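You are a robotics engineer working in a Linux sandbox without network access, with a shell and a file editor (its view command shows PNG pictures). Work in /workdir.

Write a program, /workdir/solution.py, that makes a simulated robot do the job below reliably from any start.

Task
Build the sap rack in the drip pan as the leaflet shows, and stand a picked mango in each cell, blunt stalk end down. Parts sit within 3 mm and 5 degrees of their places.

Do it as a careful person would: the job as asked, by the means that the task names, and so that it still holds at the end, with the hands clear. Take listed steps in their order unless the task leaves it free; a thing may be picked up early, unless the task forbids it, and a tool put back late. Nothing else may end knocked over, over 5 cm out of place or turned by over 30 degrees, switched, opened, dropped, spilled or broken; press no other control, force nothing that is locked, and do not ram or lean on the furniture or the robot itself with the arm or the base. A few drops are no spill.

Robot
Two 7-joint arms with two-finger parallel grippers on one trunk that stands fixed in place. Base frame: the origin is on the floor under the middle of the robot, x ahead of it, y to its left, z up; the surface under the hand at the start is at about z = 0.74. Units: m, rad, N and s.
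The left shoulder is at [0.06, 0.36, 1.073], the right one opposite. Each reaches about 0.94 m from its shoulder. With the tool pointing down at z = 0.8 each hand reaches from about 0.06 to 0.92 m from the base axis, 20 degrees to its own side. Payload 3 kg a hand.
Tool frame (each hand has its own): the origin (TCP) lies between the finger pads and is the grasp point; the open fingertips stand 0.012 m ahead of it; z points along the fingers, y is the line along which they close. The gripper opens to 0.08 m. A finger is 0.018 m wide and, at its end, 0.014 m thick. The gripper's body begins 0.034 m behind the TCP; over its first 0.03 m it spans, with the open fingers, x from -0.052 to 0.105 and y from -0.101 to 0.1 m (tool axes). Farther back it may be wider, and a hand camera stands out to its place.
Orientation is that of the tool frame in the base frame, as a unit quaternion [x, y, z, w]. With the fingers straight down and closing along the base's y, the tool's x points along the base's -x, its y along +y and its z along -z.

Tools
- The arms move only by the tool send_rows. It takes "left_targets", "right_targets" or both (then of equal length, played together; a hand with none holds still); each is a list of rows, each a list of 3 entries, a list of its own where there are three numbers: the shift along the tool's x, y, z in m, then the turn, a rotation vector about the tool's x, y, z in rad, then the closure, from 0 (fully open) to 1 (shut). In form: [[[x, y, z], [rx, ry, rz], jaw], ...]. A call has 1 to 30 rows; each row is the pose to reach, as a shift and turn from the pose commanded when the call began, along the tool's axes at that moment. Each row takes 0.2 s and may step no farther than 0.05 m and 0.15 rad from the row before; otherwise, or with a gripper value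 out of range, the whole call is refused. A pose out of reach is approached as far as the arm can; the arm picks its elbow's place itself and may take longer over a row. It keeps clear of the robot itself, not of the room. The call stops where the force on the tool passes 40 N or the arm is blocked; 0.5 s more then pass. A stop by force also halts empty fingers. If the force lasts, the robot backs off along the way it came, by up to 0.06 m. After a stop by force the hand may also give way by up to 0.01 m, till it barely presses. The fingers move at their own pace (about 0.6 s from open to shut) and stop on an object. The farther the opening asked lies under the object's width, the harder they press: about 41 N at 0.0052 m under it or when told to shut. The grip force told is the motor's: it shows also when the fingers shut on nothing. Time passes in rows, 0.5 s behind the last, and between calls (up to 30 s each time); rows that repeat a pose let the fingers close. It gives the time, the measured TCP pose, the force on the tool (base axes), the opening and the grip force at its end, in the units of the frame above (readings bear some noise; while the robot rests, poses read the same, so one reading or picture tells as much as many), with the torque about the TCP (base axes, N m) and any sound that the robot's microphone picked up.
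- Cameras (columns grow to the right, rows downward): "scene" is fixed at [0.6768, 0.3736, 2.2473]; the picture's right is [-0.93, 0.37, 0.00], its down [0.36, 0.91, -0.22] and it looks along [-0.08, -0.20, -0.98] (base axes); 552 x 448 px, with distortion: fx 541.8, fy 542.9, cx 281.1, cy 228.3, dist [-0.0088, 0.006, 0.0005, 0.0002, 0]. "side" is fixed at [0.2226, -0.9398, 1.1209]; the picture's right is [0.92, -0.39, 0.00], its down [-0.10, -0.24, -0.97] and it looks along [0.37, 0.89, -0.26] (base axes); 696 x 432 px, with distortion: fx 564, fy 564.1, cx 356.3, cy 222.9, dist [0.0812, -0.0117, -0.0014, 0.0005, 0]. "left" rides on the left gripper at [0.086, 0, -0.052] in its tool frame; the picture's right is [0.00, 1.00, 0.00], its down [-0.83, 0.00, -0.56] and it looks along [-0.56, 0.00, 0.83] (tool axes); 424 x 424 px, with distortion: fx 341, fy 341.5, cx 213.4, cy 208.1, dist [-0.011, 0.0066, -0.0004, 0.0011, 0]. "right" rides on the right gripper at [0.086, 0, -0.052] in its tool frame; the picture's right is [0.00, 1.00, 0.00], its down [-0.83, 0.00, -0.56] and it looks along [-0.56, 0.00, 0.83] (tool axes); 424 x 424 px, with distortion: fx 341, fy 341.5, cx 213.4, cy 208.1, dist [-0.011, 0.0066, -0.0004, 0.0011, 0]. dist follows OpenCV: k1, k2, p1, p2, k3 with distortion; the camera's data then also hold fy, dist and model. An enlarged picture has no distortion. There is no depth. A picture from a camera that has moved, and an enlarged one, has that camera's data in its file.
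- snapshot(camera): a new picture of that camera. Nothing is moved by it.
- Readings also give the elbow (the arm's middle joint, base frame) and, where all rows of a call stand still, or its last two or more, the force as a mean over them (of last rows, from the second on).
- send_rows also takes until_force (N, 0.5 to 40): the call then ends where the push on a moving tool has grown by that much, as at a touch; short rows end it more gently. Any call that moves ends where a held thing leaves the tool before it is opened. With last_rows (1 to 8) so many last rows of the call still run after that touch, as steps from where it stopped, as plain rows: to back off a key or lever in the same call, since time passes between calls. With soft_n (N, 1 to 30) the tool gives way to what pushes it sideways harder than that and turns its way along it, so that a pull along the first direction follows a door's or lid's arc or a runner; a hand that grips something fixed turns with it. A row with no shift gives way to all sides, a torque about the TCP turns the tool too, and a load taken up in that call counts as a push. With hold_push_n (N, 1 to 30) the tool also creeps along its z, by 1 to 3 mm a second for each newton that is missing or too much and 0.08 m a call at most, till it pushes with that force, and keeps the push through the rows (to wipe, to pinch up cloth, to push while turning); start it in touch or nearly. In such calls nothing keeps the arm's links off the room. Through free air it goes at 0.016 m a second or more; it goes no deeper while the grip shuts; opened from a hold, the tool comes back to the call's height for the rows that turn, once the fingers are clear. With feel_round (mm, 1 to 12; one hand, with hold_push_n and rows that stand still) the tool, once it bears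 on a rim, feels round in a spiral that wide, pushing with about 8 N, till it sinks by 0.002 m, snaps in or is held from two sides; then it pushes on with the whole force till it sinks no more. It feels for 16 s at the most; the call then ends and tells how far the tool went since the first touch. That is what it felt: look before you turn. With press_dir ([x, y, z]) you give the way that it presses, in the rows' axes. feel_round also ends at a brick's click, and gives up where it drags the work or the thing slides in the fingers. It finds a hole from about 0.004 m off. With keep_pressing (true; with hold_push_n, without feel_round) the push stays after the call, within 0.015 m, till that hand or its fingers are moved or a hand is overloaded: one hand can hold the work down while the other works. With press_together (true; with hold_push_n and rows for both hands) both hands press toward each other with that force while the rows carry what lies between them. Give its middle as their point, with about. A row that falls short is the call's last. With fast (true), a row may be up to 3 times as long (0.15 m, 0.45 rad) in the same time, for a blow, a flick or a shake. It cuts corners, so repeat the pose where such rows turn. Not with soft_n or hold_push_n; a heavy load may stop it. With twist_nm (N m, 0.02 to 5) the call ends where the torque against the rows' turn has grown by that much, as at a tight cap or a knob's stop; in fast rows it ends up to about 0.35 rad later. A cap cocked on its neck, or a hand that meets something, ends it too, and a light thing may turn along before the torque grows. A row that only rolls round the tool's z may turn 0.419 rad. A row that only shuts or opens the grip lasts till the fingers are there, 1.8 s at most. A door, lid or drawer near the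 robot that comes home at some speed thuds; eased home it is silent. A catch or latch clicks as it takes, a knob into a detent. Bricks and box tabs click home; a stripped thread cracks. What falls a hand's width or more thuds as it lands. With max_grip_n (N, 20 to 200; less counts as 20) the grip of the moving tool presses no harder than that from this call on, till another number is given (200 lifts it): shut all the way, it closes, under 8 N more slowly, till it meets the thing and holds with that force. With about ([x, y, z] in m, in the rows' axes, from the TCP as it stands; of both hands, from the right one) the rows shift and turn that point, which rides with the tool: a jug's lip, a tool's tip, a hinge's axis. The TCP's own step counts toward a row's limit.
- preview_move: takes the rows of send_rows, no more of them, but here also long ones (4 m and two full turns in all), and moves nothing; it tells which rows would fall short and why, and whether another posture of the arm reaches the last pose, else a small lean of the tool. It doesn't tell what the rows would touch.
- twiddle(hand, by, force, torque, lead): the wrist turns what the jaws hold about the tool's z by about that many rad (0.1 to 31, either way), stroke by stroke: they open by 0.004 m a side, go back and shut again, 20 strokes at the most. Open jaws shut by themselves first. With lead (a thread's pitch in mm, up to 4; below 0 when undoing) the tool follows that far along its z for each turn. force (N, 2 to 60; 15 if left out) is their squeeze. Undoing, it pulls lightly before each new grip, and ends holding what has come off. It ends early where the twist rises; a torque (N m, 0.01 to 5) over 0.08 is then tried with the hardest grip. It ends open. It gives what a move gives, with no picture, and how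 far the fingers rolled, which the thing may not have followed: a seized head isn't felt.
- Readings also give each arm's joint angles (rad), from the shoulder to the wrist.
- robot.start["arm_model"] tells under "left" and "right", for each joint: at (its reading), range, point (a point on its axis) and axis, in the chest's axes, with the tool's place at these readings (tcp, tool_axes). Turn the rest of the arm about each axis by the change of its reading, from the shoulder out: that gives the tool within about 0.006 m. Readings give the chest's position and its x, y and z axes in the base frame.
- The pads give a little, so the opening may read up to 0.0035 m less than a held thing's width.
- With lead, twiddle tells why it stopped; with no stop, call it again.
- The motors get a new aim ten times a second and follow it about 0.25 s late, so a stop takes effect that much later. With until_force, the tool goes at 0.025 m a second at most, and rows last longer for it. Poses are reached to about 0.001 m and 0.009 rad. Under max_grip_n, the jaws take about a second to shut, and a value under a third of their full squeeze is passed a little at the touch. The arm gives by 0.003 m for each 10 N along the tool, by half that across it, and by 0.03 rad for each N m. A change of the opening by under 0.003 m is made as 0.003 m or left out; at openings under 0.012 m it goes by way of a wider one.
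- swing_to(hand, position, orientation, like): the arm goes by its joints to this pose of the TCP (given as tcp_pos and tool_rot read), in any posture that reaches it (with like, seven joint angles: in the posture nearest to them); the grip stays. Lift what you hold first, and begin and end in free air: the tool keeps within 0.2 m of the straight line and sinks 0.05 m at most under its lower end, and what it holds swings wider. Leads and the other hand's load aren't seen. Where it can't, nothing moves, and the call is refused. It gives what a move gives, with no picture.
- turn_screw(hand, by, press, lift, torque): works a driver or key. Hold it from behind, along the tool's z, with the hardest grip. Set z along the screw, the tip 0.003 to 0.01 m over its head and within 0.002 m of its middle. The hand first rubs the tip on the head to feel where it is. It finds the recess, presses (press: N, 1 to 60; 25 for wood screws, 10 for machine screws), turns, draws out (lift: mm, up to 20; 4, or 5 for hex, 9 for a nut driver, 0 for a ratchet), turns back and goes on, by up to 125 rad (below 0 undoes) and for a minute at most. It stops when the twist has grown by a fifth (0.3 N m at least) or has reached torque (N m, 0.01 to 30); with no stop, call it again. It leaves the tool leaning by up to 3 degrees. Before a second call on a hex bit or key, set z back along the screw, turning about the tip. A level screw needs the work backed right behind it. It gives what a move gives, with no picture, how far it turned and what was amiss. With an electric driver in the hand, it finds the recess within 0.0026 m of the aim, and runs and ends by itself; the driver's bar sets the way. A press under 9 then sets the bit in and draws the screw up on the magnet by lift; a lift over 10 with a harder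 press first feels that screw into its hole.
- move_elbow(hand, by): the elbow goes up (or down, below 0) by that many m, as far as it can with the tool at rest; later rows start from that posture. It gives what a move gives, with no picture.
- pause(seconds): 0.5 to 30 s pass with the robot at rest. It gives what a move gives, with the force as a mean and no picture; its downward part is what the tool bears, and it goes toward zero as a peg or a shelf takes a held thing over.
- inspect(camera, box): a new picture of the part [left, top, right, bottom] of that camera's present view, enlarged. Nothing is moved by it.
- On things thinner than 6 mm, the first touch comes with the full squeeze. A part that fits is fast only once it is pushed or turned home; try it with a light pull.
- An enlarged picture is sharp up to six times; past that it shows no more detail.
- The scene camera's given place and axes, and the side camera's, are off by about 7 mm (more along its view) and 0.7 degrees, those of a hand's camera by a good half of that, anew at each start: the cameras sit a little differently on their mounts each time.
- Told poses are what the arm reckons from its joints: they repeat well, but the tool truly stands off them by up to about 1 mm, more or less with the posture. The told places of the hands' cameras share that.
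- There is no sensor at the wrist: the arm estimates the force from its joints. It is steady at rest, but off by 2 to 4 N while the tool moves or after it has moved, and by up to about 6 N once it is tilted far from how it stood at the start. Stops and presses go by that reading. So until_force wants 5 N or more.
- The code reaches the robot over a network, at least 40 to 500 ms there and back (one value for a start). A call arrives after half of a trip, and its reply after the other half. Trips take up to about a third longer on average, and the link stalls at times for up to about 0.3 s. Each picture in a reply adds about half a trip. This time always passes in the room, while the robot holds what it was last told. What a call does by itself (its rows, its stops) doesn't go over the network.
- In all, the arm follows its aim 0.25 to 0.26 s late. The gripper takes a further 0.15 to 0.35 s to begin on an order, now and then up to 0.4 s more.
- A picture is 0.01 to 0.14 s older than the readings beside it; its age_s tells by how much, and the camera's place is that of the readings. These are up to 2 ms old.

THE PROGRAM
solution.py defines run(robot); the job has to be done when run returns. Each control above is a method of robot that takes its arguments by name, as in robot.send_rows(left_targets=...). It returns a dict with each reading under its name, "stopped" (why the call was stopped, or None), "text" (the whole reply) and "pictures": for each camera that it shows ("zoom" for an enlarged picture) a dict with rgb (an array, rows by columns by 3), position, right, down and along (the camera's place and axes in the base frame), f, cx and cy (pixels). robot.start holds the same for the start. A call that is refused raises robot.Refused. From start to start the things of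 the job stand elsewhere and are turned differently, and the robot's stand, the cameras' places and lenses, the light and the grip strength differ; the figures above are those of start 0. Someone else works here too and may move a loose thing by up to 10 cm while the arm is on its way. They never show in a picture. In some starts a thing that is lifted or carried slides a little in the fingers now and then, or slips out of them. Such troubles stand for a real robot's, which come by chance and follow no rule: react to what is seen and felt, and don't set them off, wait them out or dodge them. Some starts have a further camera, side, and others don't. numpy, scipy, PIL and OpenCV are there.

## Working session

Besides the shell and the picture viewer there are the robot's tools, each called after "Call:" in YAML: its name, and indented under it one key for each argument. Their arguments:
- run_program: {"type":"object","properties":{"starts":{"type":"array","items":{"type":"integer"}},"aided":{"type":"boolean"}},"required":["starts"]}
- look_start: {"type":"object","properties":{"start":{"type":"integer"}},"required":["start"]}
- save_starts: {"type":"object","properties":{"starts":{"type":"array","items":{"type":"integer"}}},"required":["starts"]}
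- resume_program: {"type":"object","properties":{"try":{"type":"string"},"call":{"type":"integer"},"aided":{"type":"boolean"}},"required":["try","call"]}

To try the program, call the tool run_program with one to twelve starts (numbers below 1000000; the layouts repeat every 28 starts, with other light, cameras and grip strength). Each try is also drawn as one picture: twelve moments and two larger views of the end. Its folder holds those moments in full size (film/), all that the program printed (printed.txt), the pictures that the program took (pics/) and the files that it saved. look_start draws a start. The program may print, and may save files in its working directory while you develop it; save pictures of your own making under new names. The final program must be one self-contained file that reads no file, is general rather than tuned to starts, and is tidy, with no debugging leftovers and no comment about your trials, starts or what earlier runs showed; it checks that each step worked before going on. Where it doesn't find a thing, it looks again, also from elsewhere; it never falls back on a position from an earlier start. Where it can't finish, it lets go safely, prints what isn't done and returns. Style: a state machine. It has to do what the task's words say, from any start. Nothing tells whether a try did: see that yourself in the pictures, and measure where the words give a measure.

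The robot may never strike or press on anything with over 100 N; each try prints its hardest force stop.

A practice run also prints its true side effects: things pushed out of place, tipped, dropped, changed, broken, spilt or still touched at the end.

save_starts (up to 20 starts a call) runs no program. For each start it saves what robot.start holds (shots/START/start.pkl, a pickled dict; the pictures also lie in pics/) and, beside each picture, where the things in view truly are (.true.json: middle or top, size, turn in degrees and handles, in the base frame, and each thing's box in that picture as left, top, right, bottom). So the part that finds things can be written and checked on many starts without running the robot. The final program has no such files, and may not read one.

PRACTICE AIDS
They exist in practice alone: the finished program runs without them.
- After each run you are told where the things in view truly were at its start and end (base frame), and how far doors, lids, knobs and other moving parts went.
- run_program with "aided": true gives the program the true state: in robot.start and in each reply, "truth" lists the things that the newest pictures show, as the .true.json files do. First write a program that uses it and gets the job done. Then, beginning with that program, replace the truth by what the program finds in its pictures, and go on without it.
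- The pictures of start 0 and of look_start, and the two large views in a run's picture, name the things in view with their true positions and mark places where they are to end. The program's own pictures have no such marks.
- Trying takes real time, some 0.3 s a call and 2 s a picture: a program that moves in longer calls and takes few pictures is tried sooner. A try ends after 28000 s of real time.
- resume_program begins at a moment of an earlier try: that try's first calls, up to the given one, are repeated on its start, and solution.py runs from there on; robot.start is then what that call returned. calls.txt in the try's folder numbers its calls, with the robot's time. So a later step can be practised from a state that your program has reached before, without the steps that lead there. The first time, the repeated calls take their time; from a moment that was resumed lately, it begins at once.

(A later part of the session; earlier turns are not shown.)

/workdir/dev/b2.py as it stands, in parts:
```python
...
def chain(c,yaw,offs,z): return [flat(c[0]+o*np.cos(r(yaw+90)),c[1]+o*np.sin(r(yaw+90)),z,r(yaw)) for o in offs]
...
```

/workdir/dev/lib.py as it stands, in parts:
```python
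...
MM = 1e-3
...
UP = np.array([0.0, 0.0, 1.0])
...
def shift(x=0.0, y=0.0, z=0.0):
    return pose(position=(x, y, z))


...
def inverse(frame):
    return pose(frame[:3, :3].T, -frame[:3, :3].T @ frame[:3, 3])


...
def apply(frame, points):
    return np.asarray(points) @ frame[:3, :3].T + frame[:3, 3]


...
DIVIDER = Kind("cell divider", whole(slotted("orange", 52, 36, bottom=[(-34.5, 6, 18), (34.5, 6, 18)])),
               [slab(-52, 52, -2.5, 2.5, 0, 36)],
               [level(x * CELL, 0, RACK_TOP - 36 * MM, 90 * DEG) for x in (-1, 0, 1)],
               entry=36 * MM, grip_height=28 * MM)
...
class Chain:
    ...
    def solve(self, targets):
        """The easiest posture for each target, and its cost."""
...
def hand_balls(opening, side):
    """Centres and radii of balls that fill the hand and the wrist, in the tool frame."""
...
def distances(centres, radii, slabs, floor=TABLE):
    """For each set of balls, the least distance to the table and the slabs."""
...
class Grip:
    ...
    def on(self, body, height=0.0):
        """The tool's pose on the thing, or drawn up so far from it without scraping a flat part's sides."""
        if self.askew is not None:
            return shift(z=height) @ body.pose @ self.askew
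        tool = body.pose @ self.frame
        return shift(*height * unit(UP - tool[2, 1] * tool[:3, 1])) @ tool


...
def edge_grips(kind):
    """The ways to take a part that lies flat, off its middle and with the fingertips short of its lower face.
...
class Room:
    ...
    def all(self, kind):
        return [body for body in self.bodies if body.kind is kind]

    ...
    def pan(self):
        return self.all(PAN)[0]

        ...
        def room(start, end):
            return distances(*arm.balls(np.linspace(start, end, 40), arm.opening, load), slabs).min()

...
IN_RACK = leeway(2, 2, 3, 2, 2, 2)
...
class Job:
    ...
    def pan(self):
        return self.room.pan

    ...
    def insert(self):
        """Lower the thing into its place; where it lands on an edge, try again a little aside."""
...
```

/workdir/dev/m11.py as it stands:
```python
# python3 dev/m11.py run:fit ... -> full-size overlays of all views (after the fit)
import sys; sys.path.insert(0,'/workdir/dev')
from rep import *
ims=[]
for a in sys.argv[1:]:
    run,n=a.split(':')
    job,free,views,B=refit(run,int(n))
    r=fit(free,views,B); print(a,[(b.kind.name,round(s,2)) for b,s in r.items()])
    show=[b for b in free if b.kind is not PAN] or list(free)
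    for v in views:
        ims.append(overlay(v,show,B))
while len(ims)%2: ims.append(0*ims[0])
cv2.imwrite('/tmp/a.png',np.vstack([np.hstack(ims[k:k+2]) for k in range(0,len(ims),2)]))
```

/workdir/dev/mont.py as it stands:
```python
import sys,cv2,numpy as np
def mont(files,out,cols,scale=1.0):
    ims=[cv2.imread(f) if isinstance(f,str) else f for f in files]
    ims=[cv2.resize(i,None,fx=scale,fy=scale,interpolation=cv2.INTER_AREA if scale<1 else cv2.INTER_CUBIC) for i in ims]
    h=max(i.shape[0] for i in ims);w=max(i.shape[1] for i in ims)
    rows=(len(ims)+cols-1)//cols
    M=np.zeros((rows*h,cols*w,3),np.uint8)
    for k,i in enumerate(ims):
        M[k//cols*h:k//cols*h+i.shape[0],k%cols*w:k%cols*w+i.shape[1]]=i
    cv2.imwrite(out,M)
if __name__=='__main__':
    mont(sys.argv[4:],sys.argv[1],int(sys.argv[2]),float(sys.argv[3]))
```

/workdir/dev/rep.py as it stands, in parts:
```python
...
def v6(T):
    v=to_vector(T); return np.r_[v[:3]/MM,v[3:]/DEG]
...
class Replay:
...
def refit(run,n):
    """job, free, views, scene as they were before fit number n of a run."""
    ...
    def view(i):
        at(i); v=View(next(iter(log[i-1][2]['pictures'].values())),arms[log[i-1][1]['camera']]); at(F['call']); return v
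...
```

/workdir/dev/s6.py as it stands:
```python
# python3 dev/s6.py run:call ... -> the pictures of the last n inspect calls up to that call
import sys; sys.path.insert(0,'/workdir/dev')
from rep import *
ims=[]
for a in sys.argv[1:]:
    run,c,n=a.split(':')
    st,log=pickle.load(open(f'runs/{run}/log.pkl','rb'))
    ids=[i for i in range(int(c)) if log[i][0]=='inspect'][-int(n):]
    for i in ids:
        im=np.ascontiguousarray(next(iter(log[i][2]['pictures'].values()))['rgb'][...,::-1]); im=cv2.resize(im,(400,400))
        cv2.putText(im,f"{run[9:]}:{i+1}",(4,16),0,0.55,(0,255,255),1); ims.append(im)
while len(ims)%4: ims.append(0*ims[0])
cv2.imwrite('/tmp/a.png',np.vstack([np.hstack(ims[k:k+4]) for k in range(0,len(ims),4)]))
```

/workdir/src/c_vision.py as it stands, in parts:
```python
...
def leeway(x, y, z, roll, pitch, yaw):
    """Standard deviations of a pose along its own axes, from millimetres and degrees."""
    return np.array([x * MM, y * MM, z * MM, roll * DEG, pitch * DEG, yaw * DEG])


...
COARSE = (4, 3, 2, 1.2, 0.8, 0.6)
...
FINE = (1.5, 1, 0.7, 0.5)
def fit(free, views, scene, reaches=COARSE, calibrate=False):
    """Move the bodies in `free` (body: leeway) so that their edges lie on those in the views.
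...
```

```bash
cd /workdir; python3 dev/m11.py 034_start57:514 034_start64:548; grep -n "TRUTH" runs/034_start57/debug.txt runs/034_start64/debug.txt | cut -c1-700
```

```text
034_start57:514 [('end plate', np.float64(0.83))]
034_start64:548 [('cell divider', np.float64(0.61))]
runs/034_start57/debug.txt:1478:[1046] TRUTH plate [-138   -1   52] y90 t0 h95; plate [138   1  52] y-90 t0 h95; divider [-69  -1  81] y-90 t0 h36; divider [69  1 81] y-90 t0 h36; divider [ 0  0 81] y90 t0 h36; rod [  0 -17  44] y0 t11 h16; rail [  0 -34  81] y0 t0 h36; rod [-1 18 44] y0 t11 h16; rail [ 0 35 81] y0 t0 h36; mango [104   7 101] y-116 t93 h125; mango [ 33   3 100] y73 t89 h120; mango [-35   2  99] y48 t89 h119; mango [-102    8   98] y-85 t77 h126
runs/034_start64/debug.txt:1591:[1164] TRUTH plate [-138   -1   52] y90 t0 h95; plate [138  -1  52] y90 t0 h95; divider [198 -46   2] y68 t90 h5; divider [ 0 -1 81] y-90 t0 h36; divider [-69  -1  81] y-90 t0 h36; rod [ 0 16 44] y0 t10 h16; rail [ 0 33 81] y0 t0 h36; rod [  0 -18  44] y0 t11 h16; rail [  0 -35  81] y0 t0 h36; mango [104   0 100] y92 t90 h123; mango [-99  -2  98] y157 t91 h122; mango [35  0 99] y78 t88 h121; mango [-33   0 100] y77 t87 h123
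```

View /tmp/a.png

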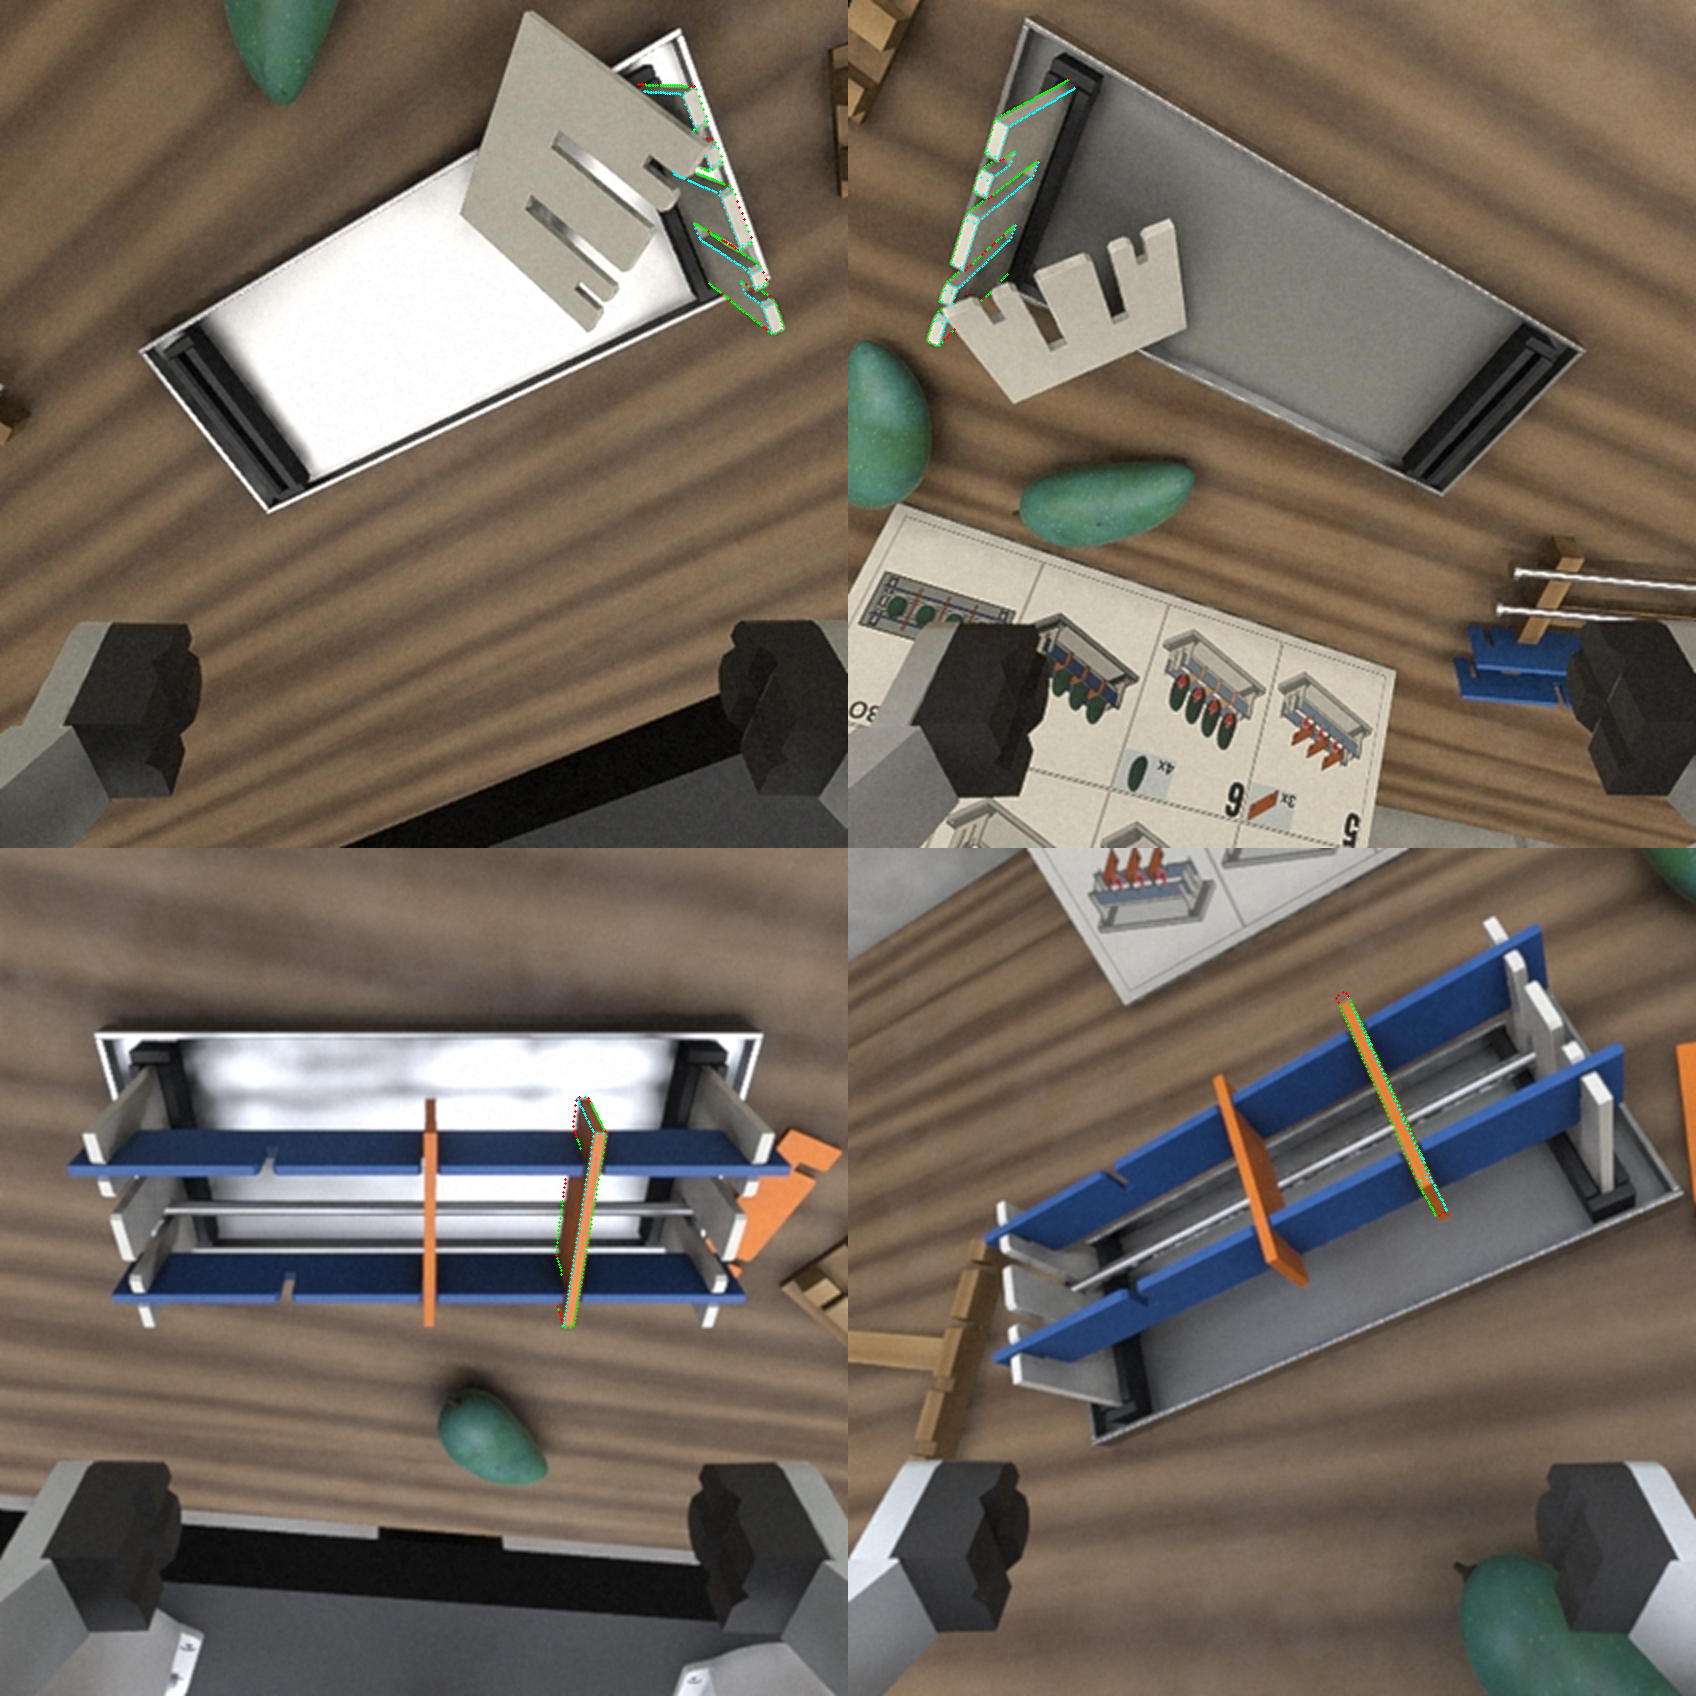

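```bash
cd /workdir; sed -n 985,1012p runs/034_start64/debug.txt | cut -c1-170; grep -n "fit.* drip pan" runs/034_start64/debug.txt | awk 'NR%6==0' | cut -c1-170 | tail -30
```

```text
[755] fit539 drip pan share 0.84 moved [ 0.02  0.29 -0.56  0.06  0.05 -0.08] at [658.95 108.14 739.64] 97.9
[755] fit540 drip pan share 0.19 moved [ 1.06  0.4  -0.82  0.07  0.13 -0.08] at [659.53 103.21 739.35] 97.9
[755] fit541 drip pan share 0.22 moved [-1.2   0.12 -0.87  0.01  0.13 -0.12] at [658.45 112.89 739.35] 97.8
[755] fit542 end plate share 0.81 moved [-0.36  0.24 -0.14  0.28  0.18  0.  ] at [678.28 -28.76 744.07] -172.1
[755] SEAT end plate 0 [-0.01 -0.21 -0.14] [0.18 0.28]
[755] fit543 end plate share 0.84 moved [ 0.71 -1.62 -1.06 -0.46  0.01 -0.04] at [639.09 246.33 744.01] -172.2
[755] SEAT end plate 1 [ 1.23  0.73 -1.07] [0.04 0.47]
[755] fit544 side rail share 0.77 moved [ 0.32  0.16 -1.12  0.46  0.17  0.  ] at [693.02 112.99 802.48] 97.9
[755] SEAT side rail 0 [ 0.38  0.01 -1.12] [0.17 0.46]
[755] fit545 side rail share 0.70 moved [ 0.45  0.3  -1.15  0.21  0.19  0.03] at [624.51 103.62 802.52] 97.9
[755] fit546 side rail share 0.72 moved [ 0.02  0.03 -0.01  0.04  0.    0.  ] at [624.48 103.64 802.51] 97.9
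[755] fit547 side rail share 0.70 moved [0.44 0.31 1.32 0.21 0.2  0.03] at [624.51 103.62 802.49] 97.9
[755] SEAT side rail 1 [ 0.53  0.25 -1.17] [0.2  0.25]
[755] fit548 cell divider share 0.61 moved [-2.07 -0.69  2.75 -0.69  0.49 -0.02] at [670.48  40.57 806.17] -172.1
[755] fit549 cell divider share 0.67 moved [-0.78 -0.3   0.76 -0.35  0.14 -0.01] at [671.21  40.96 806.94] -172.1
[755] fit550 cell divider share 0.61 moved [-2.07 -0.69  2.75 -0.69  0.49 -0.02] at [670.48  40.57 806.17] -172.1
[755] OFFSEAT cell divider None [ 0.66 -2.65  3.51] [0.63 1.03]
[755] fit551 cell divider share 0.71 moved [ 1.19  0.3   2.41 -0.45  0.46 -0.31] at [657.92 107.49 806.05] -172.4
[755] fit552 cell divider share 0.70 moved [ 0.29  0.08  0.56 -0.04  0.05  0.  ] at [657.63 107.36 806.61] -172.4
[755] fit553 cell divider share 0.70 moved [-0.75  0.43  0.62 -0.46  0.31 -0.28] at [657.38 107.28 806.76] -172.4
[755] OFFSEAT cell divider None [-0.54  1.64  2.97] [0.6  0.58]
[755] fit554 mango share 0.77 moved [-2.22 -0.31 -0.09  0.   -0.01  2.36] at [432.52  27.35 763.17] 42.4
[755] fit555 mango share 0.46 moved [-0.17  1.14 -0.02  0.    0.01  0.63] at [430.51  27.96 763.5 ] 34.1
[755] fit556 mango share 0.37 moved [-0.1   1.7   0.03 -0.    0.08  1.73] at [443.05  23.66 763.52] -143.6
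[755] fit557 mango share 0.45 moved [ 1.83 -0.   -0.02 -0.    0.03 -1.88] at [436.61  27.83 763.72] -138.1
[755] fit558 mango share 0.43 moved [ 1.1   0.65  0.03  0.   -0.04  1.08] at [ 858.73 -336.9   763.65] 145.8
[755] fit559 mango share 0.48 moved [-0.46 -0.21  0.01  0.    0.   -1.7 ] at [ 860.28 -333.41  763.45] 151.7
[755] fit560 mango share 0.80 moved [-0.54  1.09 -0.1  -0.    0.28  3.21] at [ 852.2  -327.81  763.34] -32.1
47:[41] fit53 drip pan share 0.93 moved [ 0.88 -0.87 -0.25  0.    0.02  0.03] at [658.81 108.36 740.24] 97.8
151:[114] fit103 drip pan share 0.92 moved [ 0.1  -0.89 -0.1  -0.02  0.   -0.03] at [659.58 108.36 740.47] 97.8
259:[191] fit162 drip pan share 0.84 moved [ 0.39  1.19 -0.09  0.01  0.01 -0.04] at [658.62 107.96 740.41] 97.9
323:[292] fit182 drip pan share 0.84 moved [-0.16  0.29 -0.24 -0.07 -0.02 -0.16] at [659.45 107.96 740.13] 97.8
380:[378] fit200 drip pan share 0.24 moved [-1.01 -1.86 -0.01  0.03 -0.02 -0.01] at [658.23 113.59 739.91] 97.9
482:[450] fit256 drip pan share 0.86 moved [-1.69  0.42 -0.11  0.14 -0.08  0.05] at [659.54 107.66 739.18] 98.0
523:[500] fit269 drip pan share 0.30 moved [-0.43 -0.62 -0.15  0.06  0.04 -0.06] at [658.17 112.83 739.05] 97.8
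642:[583] fit333 drip pan share 0.86 moved [ 0.37  0.39  0.04  0.14 -0.11 -0.09] at [659.62 107.42 739.67] 97.9
659:[609] fit341 drip pan share 0.22 moved [-0.84 -0.51 -0.2   0.06 -0.04  0.03] at [658.62 112.46 739.63] 97.8
742:[646] fit392 drip pan share 0.22 moved [-1.21  0.12 -0.15 -0.    0.08 -0.06] at [658.62 113.03 739.82] 97.8
823:[683] fit441 drip pan share 0.23 moved [-0.45 -0.62 -0.38  0.04  0.01 -0.09] at [658.84 112.97 739.95] 97.8
906:[718] fit492 drip pan share 0.23 moved [-0.91 -0.43 -0.49  0.03  0.04 -0.16] at [658.64 112.94 739.63] 97.8
987:[755] fit541 drip pan share 0.22 moved [-1.2   0.12 -0.87  0.01  0.13 -0.12] at [658.45 112.89 739.35] 97.8
1074:[800] fit583 drip pan share 0.66 moved [-0.28  0.7   0.16  0.13 -0.01 -0.14] at [658.98 107.27 739.43] 97.8
1114:[863] fit599 drip pan share 0.71 moved [ 0.17 -0.24 -0.04 -0.03  0.02  0.14] at [659.15 108.33 739.27] 97.9
1179:[954] fit625 drip pan share 0.62 moved [ 0.45 -0.14 -0.07 -0.01  0.03  0.03] at [659.89 107.36 739.26] 98.0
1226:[1017] fit643 drip pan share 0.61 moved [ 0.28  0.32  0.21 -0.06  0.01 -0.2 ] at [659.23 107.95 740.01] 97.9
1271:[1045] fit671 drip pan share 0.75 moved [-0.59 -1.   -0.09  0.02  0.04 -0.01] at [659.53 107.48 739.98] 97.9
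1354:[1080] fit718 drip pan share 0.75 moved [ 0.04 -0.86  0.2  -0.02  0.03 -0.04] at [659.35 108.04 740.14] 97.8
1436:[1117] fit764 drip pan share 0.75 moved [-0.08 -0.73 -0.16 -0.03  0.06 -0.04] at [659.21 107.73 740.08] 97.8
1519:[1154] fit811 drip pan share 0.74 moved [ 0.03 -0.71 -0.07 -0.01  0.04 -0.06] at [659.1  107.75 740.22] 97.8
```

```bash
cd /workdir; cat > dev/t1.py <<'E'
import sys; sys.path.insert(0,'/workdir/dev')
from rep import *
TIGHT=leeway(0.7,0.7,0.7,0.5,0.5,0.5)
for a in sys.argv[1:]:
    run,n=a.split(':')
    job,free,views,B=refit(run,int(n))
    (b,)=free; f0=b.frame
    out=[]
    for name,fr,rch in (('free',IN_RACK,COARSE),('freefine',IN_RACK,FINE),('tight',TIGHT,FINE)):
        b.frame=f0; s=fit({b:fr},views,B,rch)[b]; out.append(f'{name} {s:.2f} {v6(inverse(f0)@b.frame)}')
    print(a,b.kind.name); print('\n'.join(out))
    for d in ((0,0,3),(0,0,-3),(3,0,0),(0,0,5)):
        b.frame=f0@shift(*np.array(d)*MM); s=fit({b:TIGHT},views,B,FINE)[b]; print(d,f'{s:.2f}',v6(inverse(f0)@b.frame))
E
python3 dev/t1.py 034_start64:548 034_start64:551 034_start57:514 034_start64:544
```

```text
034_start64:548 cell divider
free 0.61 [-2.07 -0.69  2.75 -0.69  0.49 -0.02]
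freefine 0.66 [-0.96 -0.61  2.61 -0.56  0.45 -0.01]
tight 0.91 [-0.27 -0.11  0.49 -0.12  0.01 -0.07]
(0, 0, 3) 0.83 [-0.21 -0.34  3.1  -0.09  0.04 -0.06]
(0, 0, -3) 0.55 [-0.41 -0.45 -2.53 -0.06 -0.14  0.02]
(3, 0, 0) 0.80 [ 2.9  -0.17  0.85 -0.16  0.04 -0.01]
(0, 0, 5) 0.80 [-0.24 -0.48  4.66 -0.1   0.01 -0.03]
034_start64:551 cell divider
free 0.71 [ 1.19  0.3   2.41 -0.45  0.46 -0.31]
freefine 0.71 [ 1.16  0.27  2.31 -0.47  0.39 -0.3 ]
tight 0.94 [ 0.32  0.08  0.44 -0.23  0.09 -0.27]
(0, 0, 3) 0.90 [ 0.76  0.33  2.71 -0.37  0.2  -0.29]
(0, 0, -3) 0.95 [ 0.03 -0.07 -1.7  -0.13  0.05 -0.3 ]
(3, 0, 0) 0.90 [ 2.47  0.23  0.89 -0.15 -0.02 -0.21]
(0, 0, 5) 0.87 [ 0.76  0.52  4.25 -0.4   0.2  -0.29]
034_start57:514 end plate
free 0.83 [-0.89 -1.61  3.32 -1.35  0.26 -0.03]
freefine 0.86 [-0.67 -1.36  2.78 -1.14  0.19  0.08]
tight 0.60 [-0.13 -0.44  0.44 -0.53 -0.14  0.06]
(0, 0, 3) 0.87 [-0.28 -0.54  3.34 -0.63 -0.07 -0.07]
(0, 0, -3) 0.53 [-0.24 -0.22 -2.92 -0.11 -0.19  0.06]
(3, 0, 0) 0.33 [ 2.79  0.04  0.06 -0.16 -0.14  0.36]
(0, 0, 5) 0.82 [-0.17 -0.47  4.72 -0.44 -0.02 -0.07]
034_start64:544 side rail
free 0.77 [ 0.32  0.16 -1.12  0.46  0.17  0.  ]
freefine 0.75 [ 0.32  0.15 -1.09  0.46  0.17 -0.  ]
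tight 0.88 [ 0.25  0.03 -0.9   0.27  0.16 -0.  ]
(0, 0, 3) 0.64 [ 0.16 -0.25  0.52  0.43  0.32  0.15]
(0, 0, -3) 0.88 [ 0.27  0.07 -1.55  0.25  0.18  0.01]
(3, 0, 0) 0.75 [ 2.45  0.   -0.93  0.28  0.15 -0.02]
(0, 0, 5) 0.13 [ 0.32 -0.19  4.66  0.02 -0.15  0.27]
```

```bash
cd /workdir; cat dev/s4.py; grep -n "NOTE\|SETBACK" runs/034_start64/debug.txt | cut -c1-200 | head -40; grep -n "cell divider" runs/034_start64/debug.txt | awk -F'[][]' '$2>=609 && $2<=646' | cut -c1-170 | tail -24
```

```text
import sys,time; sys.path.insert(0,'/workdir/dev')
from rep import *
for s in map(int,sys.argv[1:]):
    run=f'033_start{s}'
    out,sv,n=pickle.load(open(f'runs/{run}/strays.pkl','rb'))
    job,free,_,B=refit(run,n); room=job.room
    job.views=views=[job.view(i) for i in sv]
    for kind in (PLATE,RAIL,DIVIDER):
        t0=time.time(); known=list(room.bodies)
        job.find_parts(kind,[])
        for b in room.all(kind):
            if b in known: continue
            print(s,kind.name,'slot' if b.base else 'STRAY',np.round(b.corners.mean(0)*1e3).astype(int),f'yaw {heading(b.pose)/DEG:.0f} tilt {np.degrees(np.arccos(b.pose[2,2])):.0f} {time.time()-t0:.0f}s')
        if room.missing(kind): print(s,kind.name,'MISSING')
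    for b in [b for k in FLAT_PARTS for b in room.all(k) if b.base is None]:
        p=room.rescue(b)
        print('   ',b.kind.name,np.round(b.corners.mean(0)*1e3).astype(int),p and (p.arm.name,round(p.cost,1),p.goal and ('seat',p.goal.seat),round(p.grip.frame[0,3]/MM)))
131:[83] NOTE SABOTAGE end plate store
134:[86] NOTE lies [([542, -276, 795], 0), ([515, -315, 795], 8)]
136:[86] SETBACK the end plate has slipped out of the fingers
365:[351] NOTE SABOTAGE side rail goal
368:[357] NOTE lies [([694, 114, 821], 0), ([625, 103, 836], 38)]
370:[357] SETBACK the side rail has slipped out of the fingers
451:[393] NOTE rescue left side rail cost 0.9
497:[468] NOTE SABOTAGE cell divider way
505:[471] NOTE lies [([642, -94, 742], 90), ([587, -205, 766], 0), ([564, -240, 766], 0)]
507:[471] SETBACK the cell divider has slipped out of the fingers
646:[583] SETBACK there is no way to bring the next cell divider to the rack
729:[617] SETBACK there is no way to bring the next cell divider to the rack
810:[654] SETBACK there is no way to bring the next cell divider to the rack
893:[691] SETBACK there is no way to bring the next cell divider to the rack
974:[726] SETBACK there is no way to bring the next cell divider to the rack
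1260:[1017] SETBACK something has left the rack
1343:[1053] SETBACK there is no way to bring the next cell divider to the rack
1425:[1088] SETBACK there is no way to bring the next cell divider to the rack
1508:[1125] SETBACK there is no way to bring the next cell divider to the rack
1589:[1162] SETBACK there is no way to bring the next cell divider to the rack
698:[617] fit373 cell divider share 0.00 moved [-0.14  0.07  0.   -0.03 -0.   -0.01] at [ 542.16 -275.63  748.65] -32.2
699:[617] fit374 cell divider share 0.02 moved [-0.24  0.02  0.01 -0.1   0.   -0.01] at [ 568.09 -290.88  748.76] -32.2
700:[617] fit375 cell divider share 0.00 moved [ 0.06 -0.05 -0.    0.25  0.    0.  ] at [ 564.73 -240.45  748.69] -32.2
701:[617] fit376 cell divider share 0.00 moved [ 0.06 -0.06 -0.    0.29  0.    0.  ] at [ 564.75 -240.54  748.69] -32.2
702:[617] fit377 cell divider share 0.01 moved [-0.2  -0.01 -0.    0.33  0.    0.01] at [ 541.81 -224.75  748.77] -32.2
703:[617] fit378 cell divider share 0.00 moved [ 0.03 -0.    0.   -0.07  0.   -0.  ] at [ 587.09 -204.84  748.74] -32.2
704:[617] fit379 cell divider share 0.00 moved [ 0.03  0.    0.   -0.08  0.   -0.  ] at [ 587.12 -204.86  748.74] -32.2
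705:[617] fit380 cell divider share 0.01 moved [-0.12  0.03  0.    0.01  0.   -0.01] at [ 610.81 -218.5   748.85] -32.2
706:[617] fit381 cell divider share 0.00 moved [-0.22 -0.01  0.    0.22 -0.    0.02] at [ 609.24 -169.16  748.79] -32.2
707:[617] fit382 cell divider share 0.00 moved [-0.18  0.02  0.    0.11 -0.    0.01] at [ 609.1  -169.05  748.79] -32.1
708:[617] fit383 cell divider share 0.00 moved [ 0.09 -0.05  0.    0.27  0.    0.01] at [ 633.18 -183.35  748.85] -32.2
709:[617] fit384 cell divider share 0.75 moved [  0.08  -0.42   0.96 -10.5   -1.61   1.72] at [ 637.69 -111.56  741.97] -14.2
710:[617] fit385 cell divider share 0.37 moved [ -0.31  -7.51  -0.67 -12.    -0.15   2.23] at [666.36 -81.54 742.71] -14.3
714:[617]    cell divider 0 [668.78  38.87 803.59] -172.2 up 1.0
715:[617]    cell divider 1 [659.36 107.22 803.71] -172.2 up 1.0
727:[617]    cell divider None [ 637.69 -111.56  742.52] -14.2 up 0.0
729:[617] SETBACK there is no way to bring the next cell divider to the rack
751:[646] fit397 cell divider share 0.79 moved [-0.42 -0.05 -0.12 -0.12  0.36 -0.  ] at [669.16  39.47 803.67] -172.2
752:[646] SEAT cell divider 0 [ 0.01 -0.31 -0.12] [0.36 0.12]
753:[646] fit398 cell divider share 0.86 moved [-0.29  0.02 -0.16 -0.17  0.24 -0.22] at [659.69 107.75 803.8 ] -172.4
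754:[646] SEAT cell divider 1 [-0.07 -0.21 -0.16] [0.32 0.28]
771:[646] fit415 cell divider share 0.00 moved [-0.09  0.45 -0.45 -0.29 -0.    0.  ] at [650.2  175.66 803.67] -172.2
772:[646] fit416 cell divider share 0.00 moved [-0.2   0.3  -0.5  -0.17 -0.27 -0.02] at [650.43 175.39 803.17] -172.2
773:[646] fit417 cell divider share 0.00 moved [-0.02  0.12  0.06 -0.16 -0.    0.02] at [664.93 178.05 784.16] -172.2
```

```bash
cd /workdir; cat > dev/t2.py <<'E'
import sys; sys.path.insert(0,'/workdir/dev')
from rep import *
job,free,views,B=refit('034_start64',397); room=job.room
b=[b for b in room.all(DIVIDER) if b.base is None][0]
print(v6(inverse(room.pan.pose)@b.pose), apply(inverse(room.pan.pose),b.corners)[::2]/MM)
for w in edge_grips(DIVIDER):
    T=w.on(b,2.5*MM)
    if T[2,2]>0: continue
    out=[]
    for arm in job.arms:
        balls=hand_balls(w.width+w.play,arm.side)
        c=apply(T,balls[:,:3])
        ds={o.kind.name:min(distances(c+r*UP,balls[:,3],o.slabs,floor=0) for r in (0,.025,.06)) for o in B if o is not b}
        k=min(ds,key=ds.get)
        out.append(f'{arm.name} {k} {ds[k]/MM:.0f} floor {distances(c,balls[:,3],[])/MM:.1f} ik {arm.chain.solve(T[None])[1][0]:.1f}')
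    print(v6(w.frame)[:3],w.cost,out)
v=job.view(640)
E
python3 dev/t2.py; python3 dev/s6.py 034_start64:646:10
```

```text
[-214.46   51.15    3.02  -57.54   85.11  -85.26] [[-194.97   99.37    5.4 ]
 [-194.98   99.36    0.4 ]
 [-233.95    2.95    5.65]
 [-233.95    2.94    0.65]]
[ 44.72 -12.84  18.  ] 0.0 ['right end plate -19 floor 4.9 ik 0.4', 'left end plate -19 floor 4.9 ik inf']
[ 44.72 -12.84  18.  ] 0.0 ['right end plate -19 floor 4.9 ik 0.4', 'left end plate -19 floor 4.9 ik inf']
[-44.72 -12.84  18.  ] 0.0 ['right drip pan -4 floor 4.9 ik 0.5', 'left drip pan -4 floor 4.9 ik 0.5']
[-44.72 -12.84  18.  ] 0.0 ['right drip pan -4 floor 4.9 ik 1.0', 'left drip pan -4 floor 4.9 ik 0.6']
[ 40.  -10.5  18. ] 0.5 ['right end plate -19 floor 3.5 ik 0.3', 'left end plate -19 floor 3.5 ik 0.7']
[ 40.  -10.5  18. ] 0.5 ['right end plate -19 floor 3.5 ik 0.3', 'left end plate -19 floor 3.5 ik 0.6']
[-40.  -10.5  18. ] 0.5 ['right end plate -11 floor 3.5 ik 0.3', 'left end plate -11 floor 3.5 ik 0.5']
[-40.  -10.5  18. ] 0.5 ['right end plate -11 floor 3.5 ik 0.3', 'left end plate -11 floor 3.5 ik 0.4']
[ 24.72 -12.84  18.  ] 1.0 ['right end plate -22 floor 4.9 ik 0.4', 'left end plate -22 floor 4.9 ik inf']
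[ 24.72 -12.84  18.  ] 1.0 ['right end plate -22 floor 4.9 ik 0.3', 'left end plate -22 floor 4.9 ik inf']
[-24.72 -12.84  18.  ] 1.0 ['right drip pan -13 floor 4.9 ik 0.5', 'left drip pan -13 floor 4.9 ik 0.5']
[-24.72 -12.84  18.  ] 1.0 ['right drip pan -13 floor 4.9 ik 0.9', 'left drip pan -13 floor 4.9 ik 0.5']
[ 20.  -10.5  18. ] 1.5 ['right end plate -22 floor 3.5 ik 0.3', 'left end plate -22 floor 3.5 ik 0.6']
[ 20.  -10.5  18. ] 1.5 ['right end plate -22 floor 3.5 ik 0.3', 'left end plate -22 floor 3.5 ik 0.5']
[-20.  -10.5  18. ] 1.5 ['right end plate -23 floor 3.5 ik 0.3', 'left end plate -23 floor 3.5 ik 0.5']
[-20.  -10.5  18. ] 1.5 ['right end plate -23 floor 3.5 ik 0.3', 'left end plate -23 floor 3.5 ik 0.4']Traceback (most recent call last):
  File "/workdir/dev/t2.py", line 17, in <module>
    v=job.view(640)
  File "/workdir/dev/rep.py", line 54, in view
    at(i); v=View(next(iter(log[i-1][2]['pictures'].values())),arms[log[i-1][1]['camera']]); at(F['call']); return v
                  ~~~~^^^^^^^^^^^^^^^^^^^^^^^^^^^^^^^^^^^^^^^^
StopIteration
```

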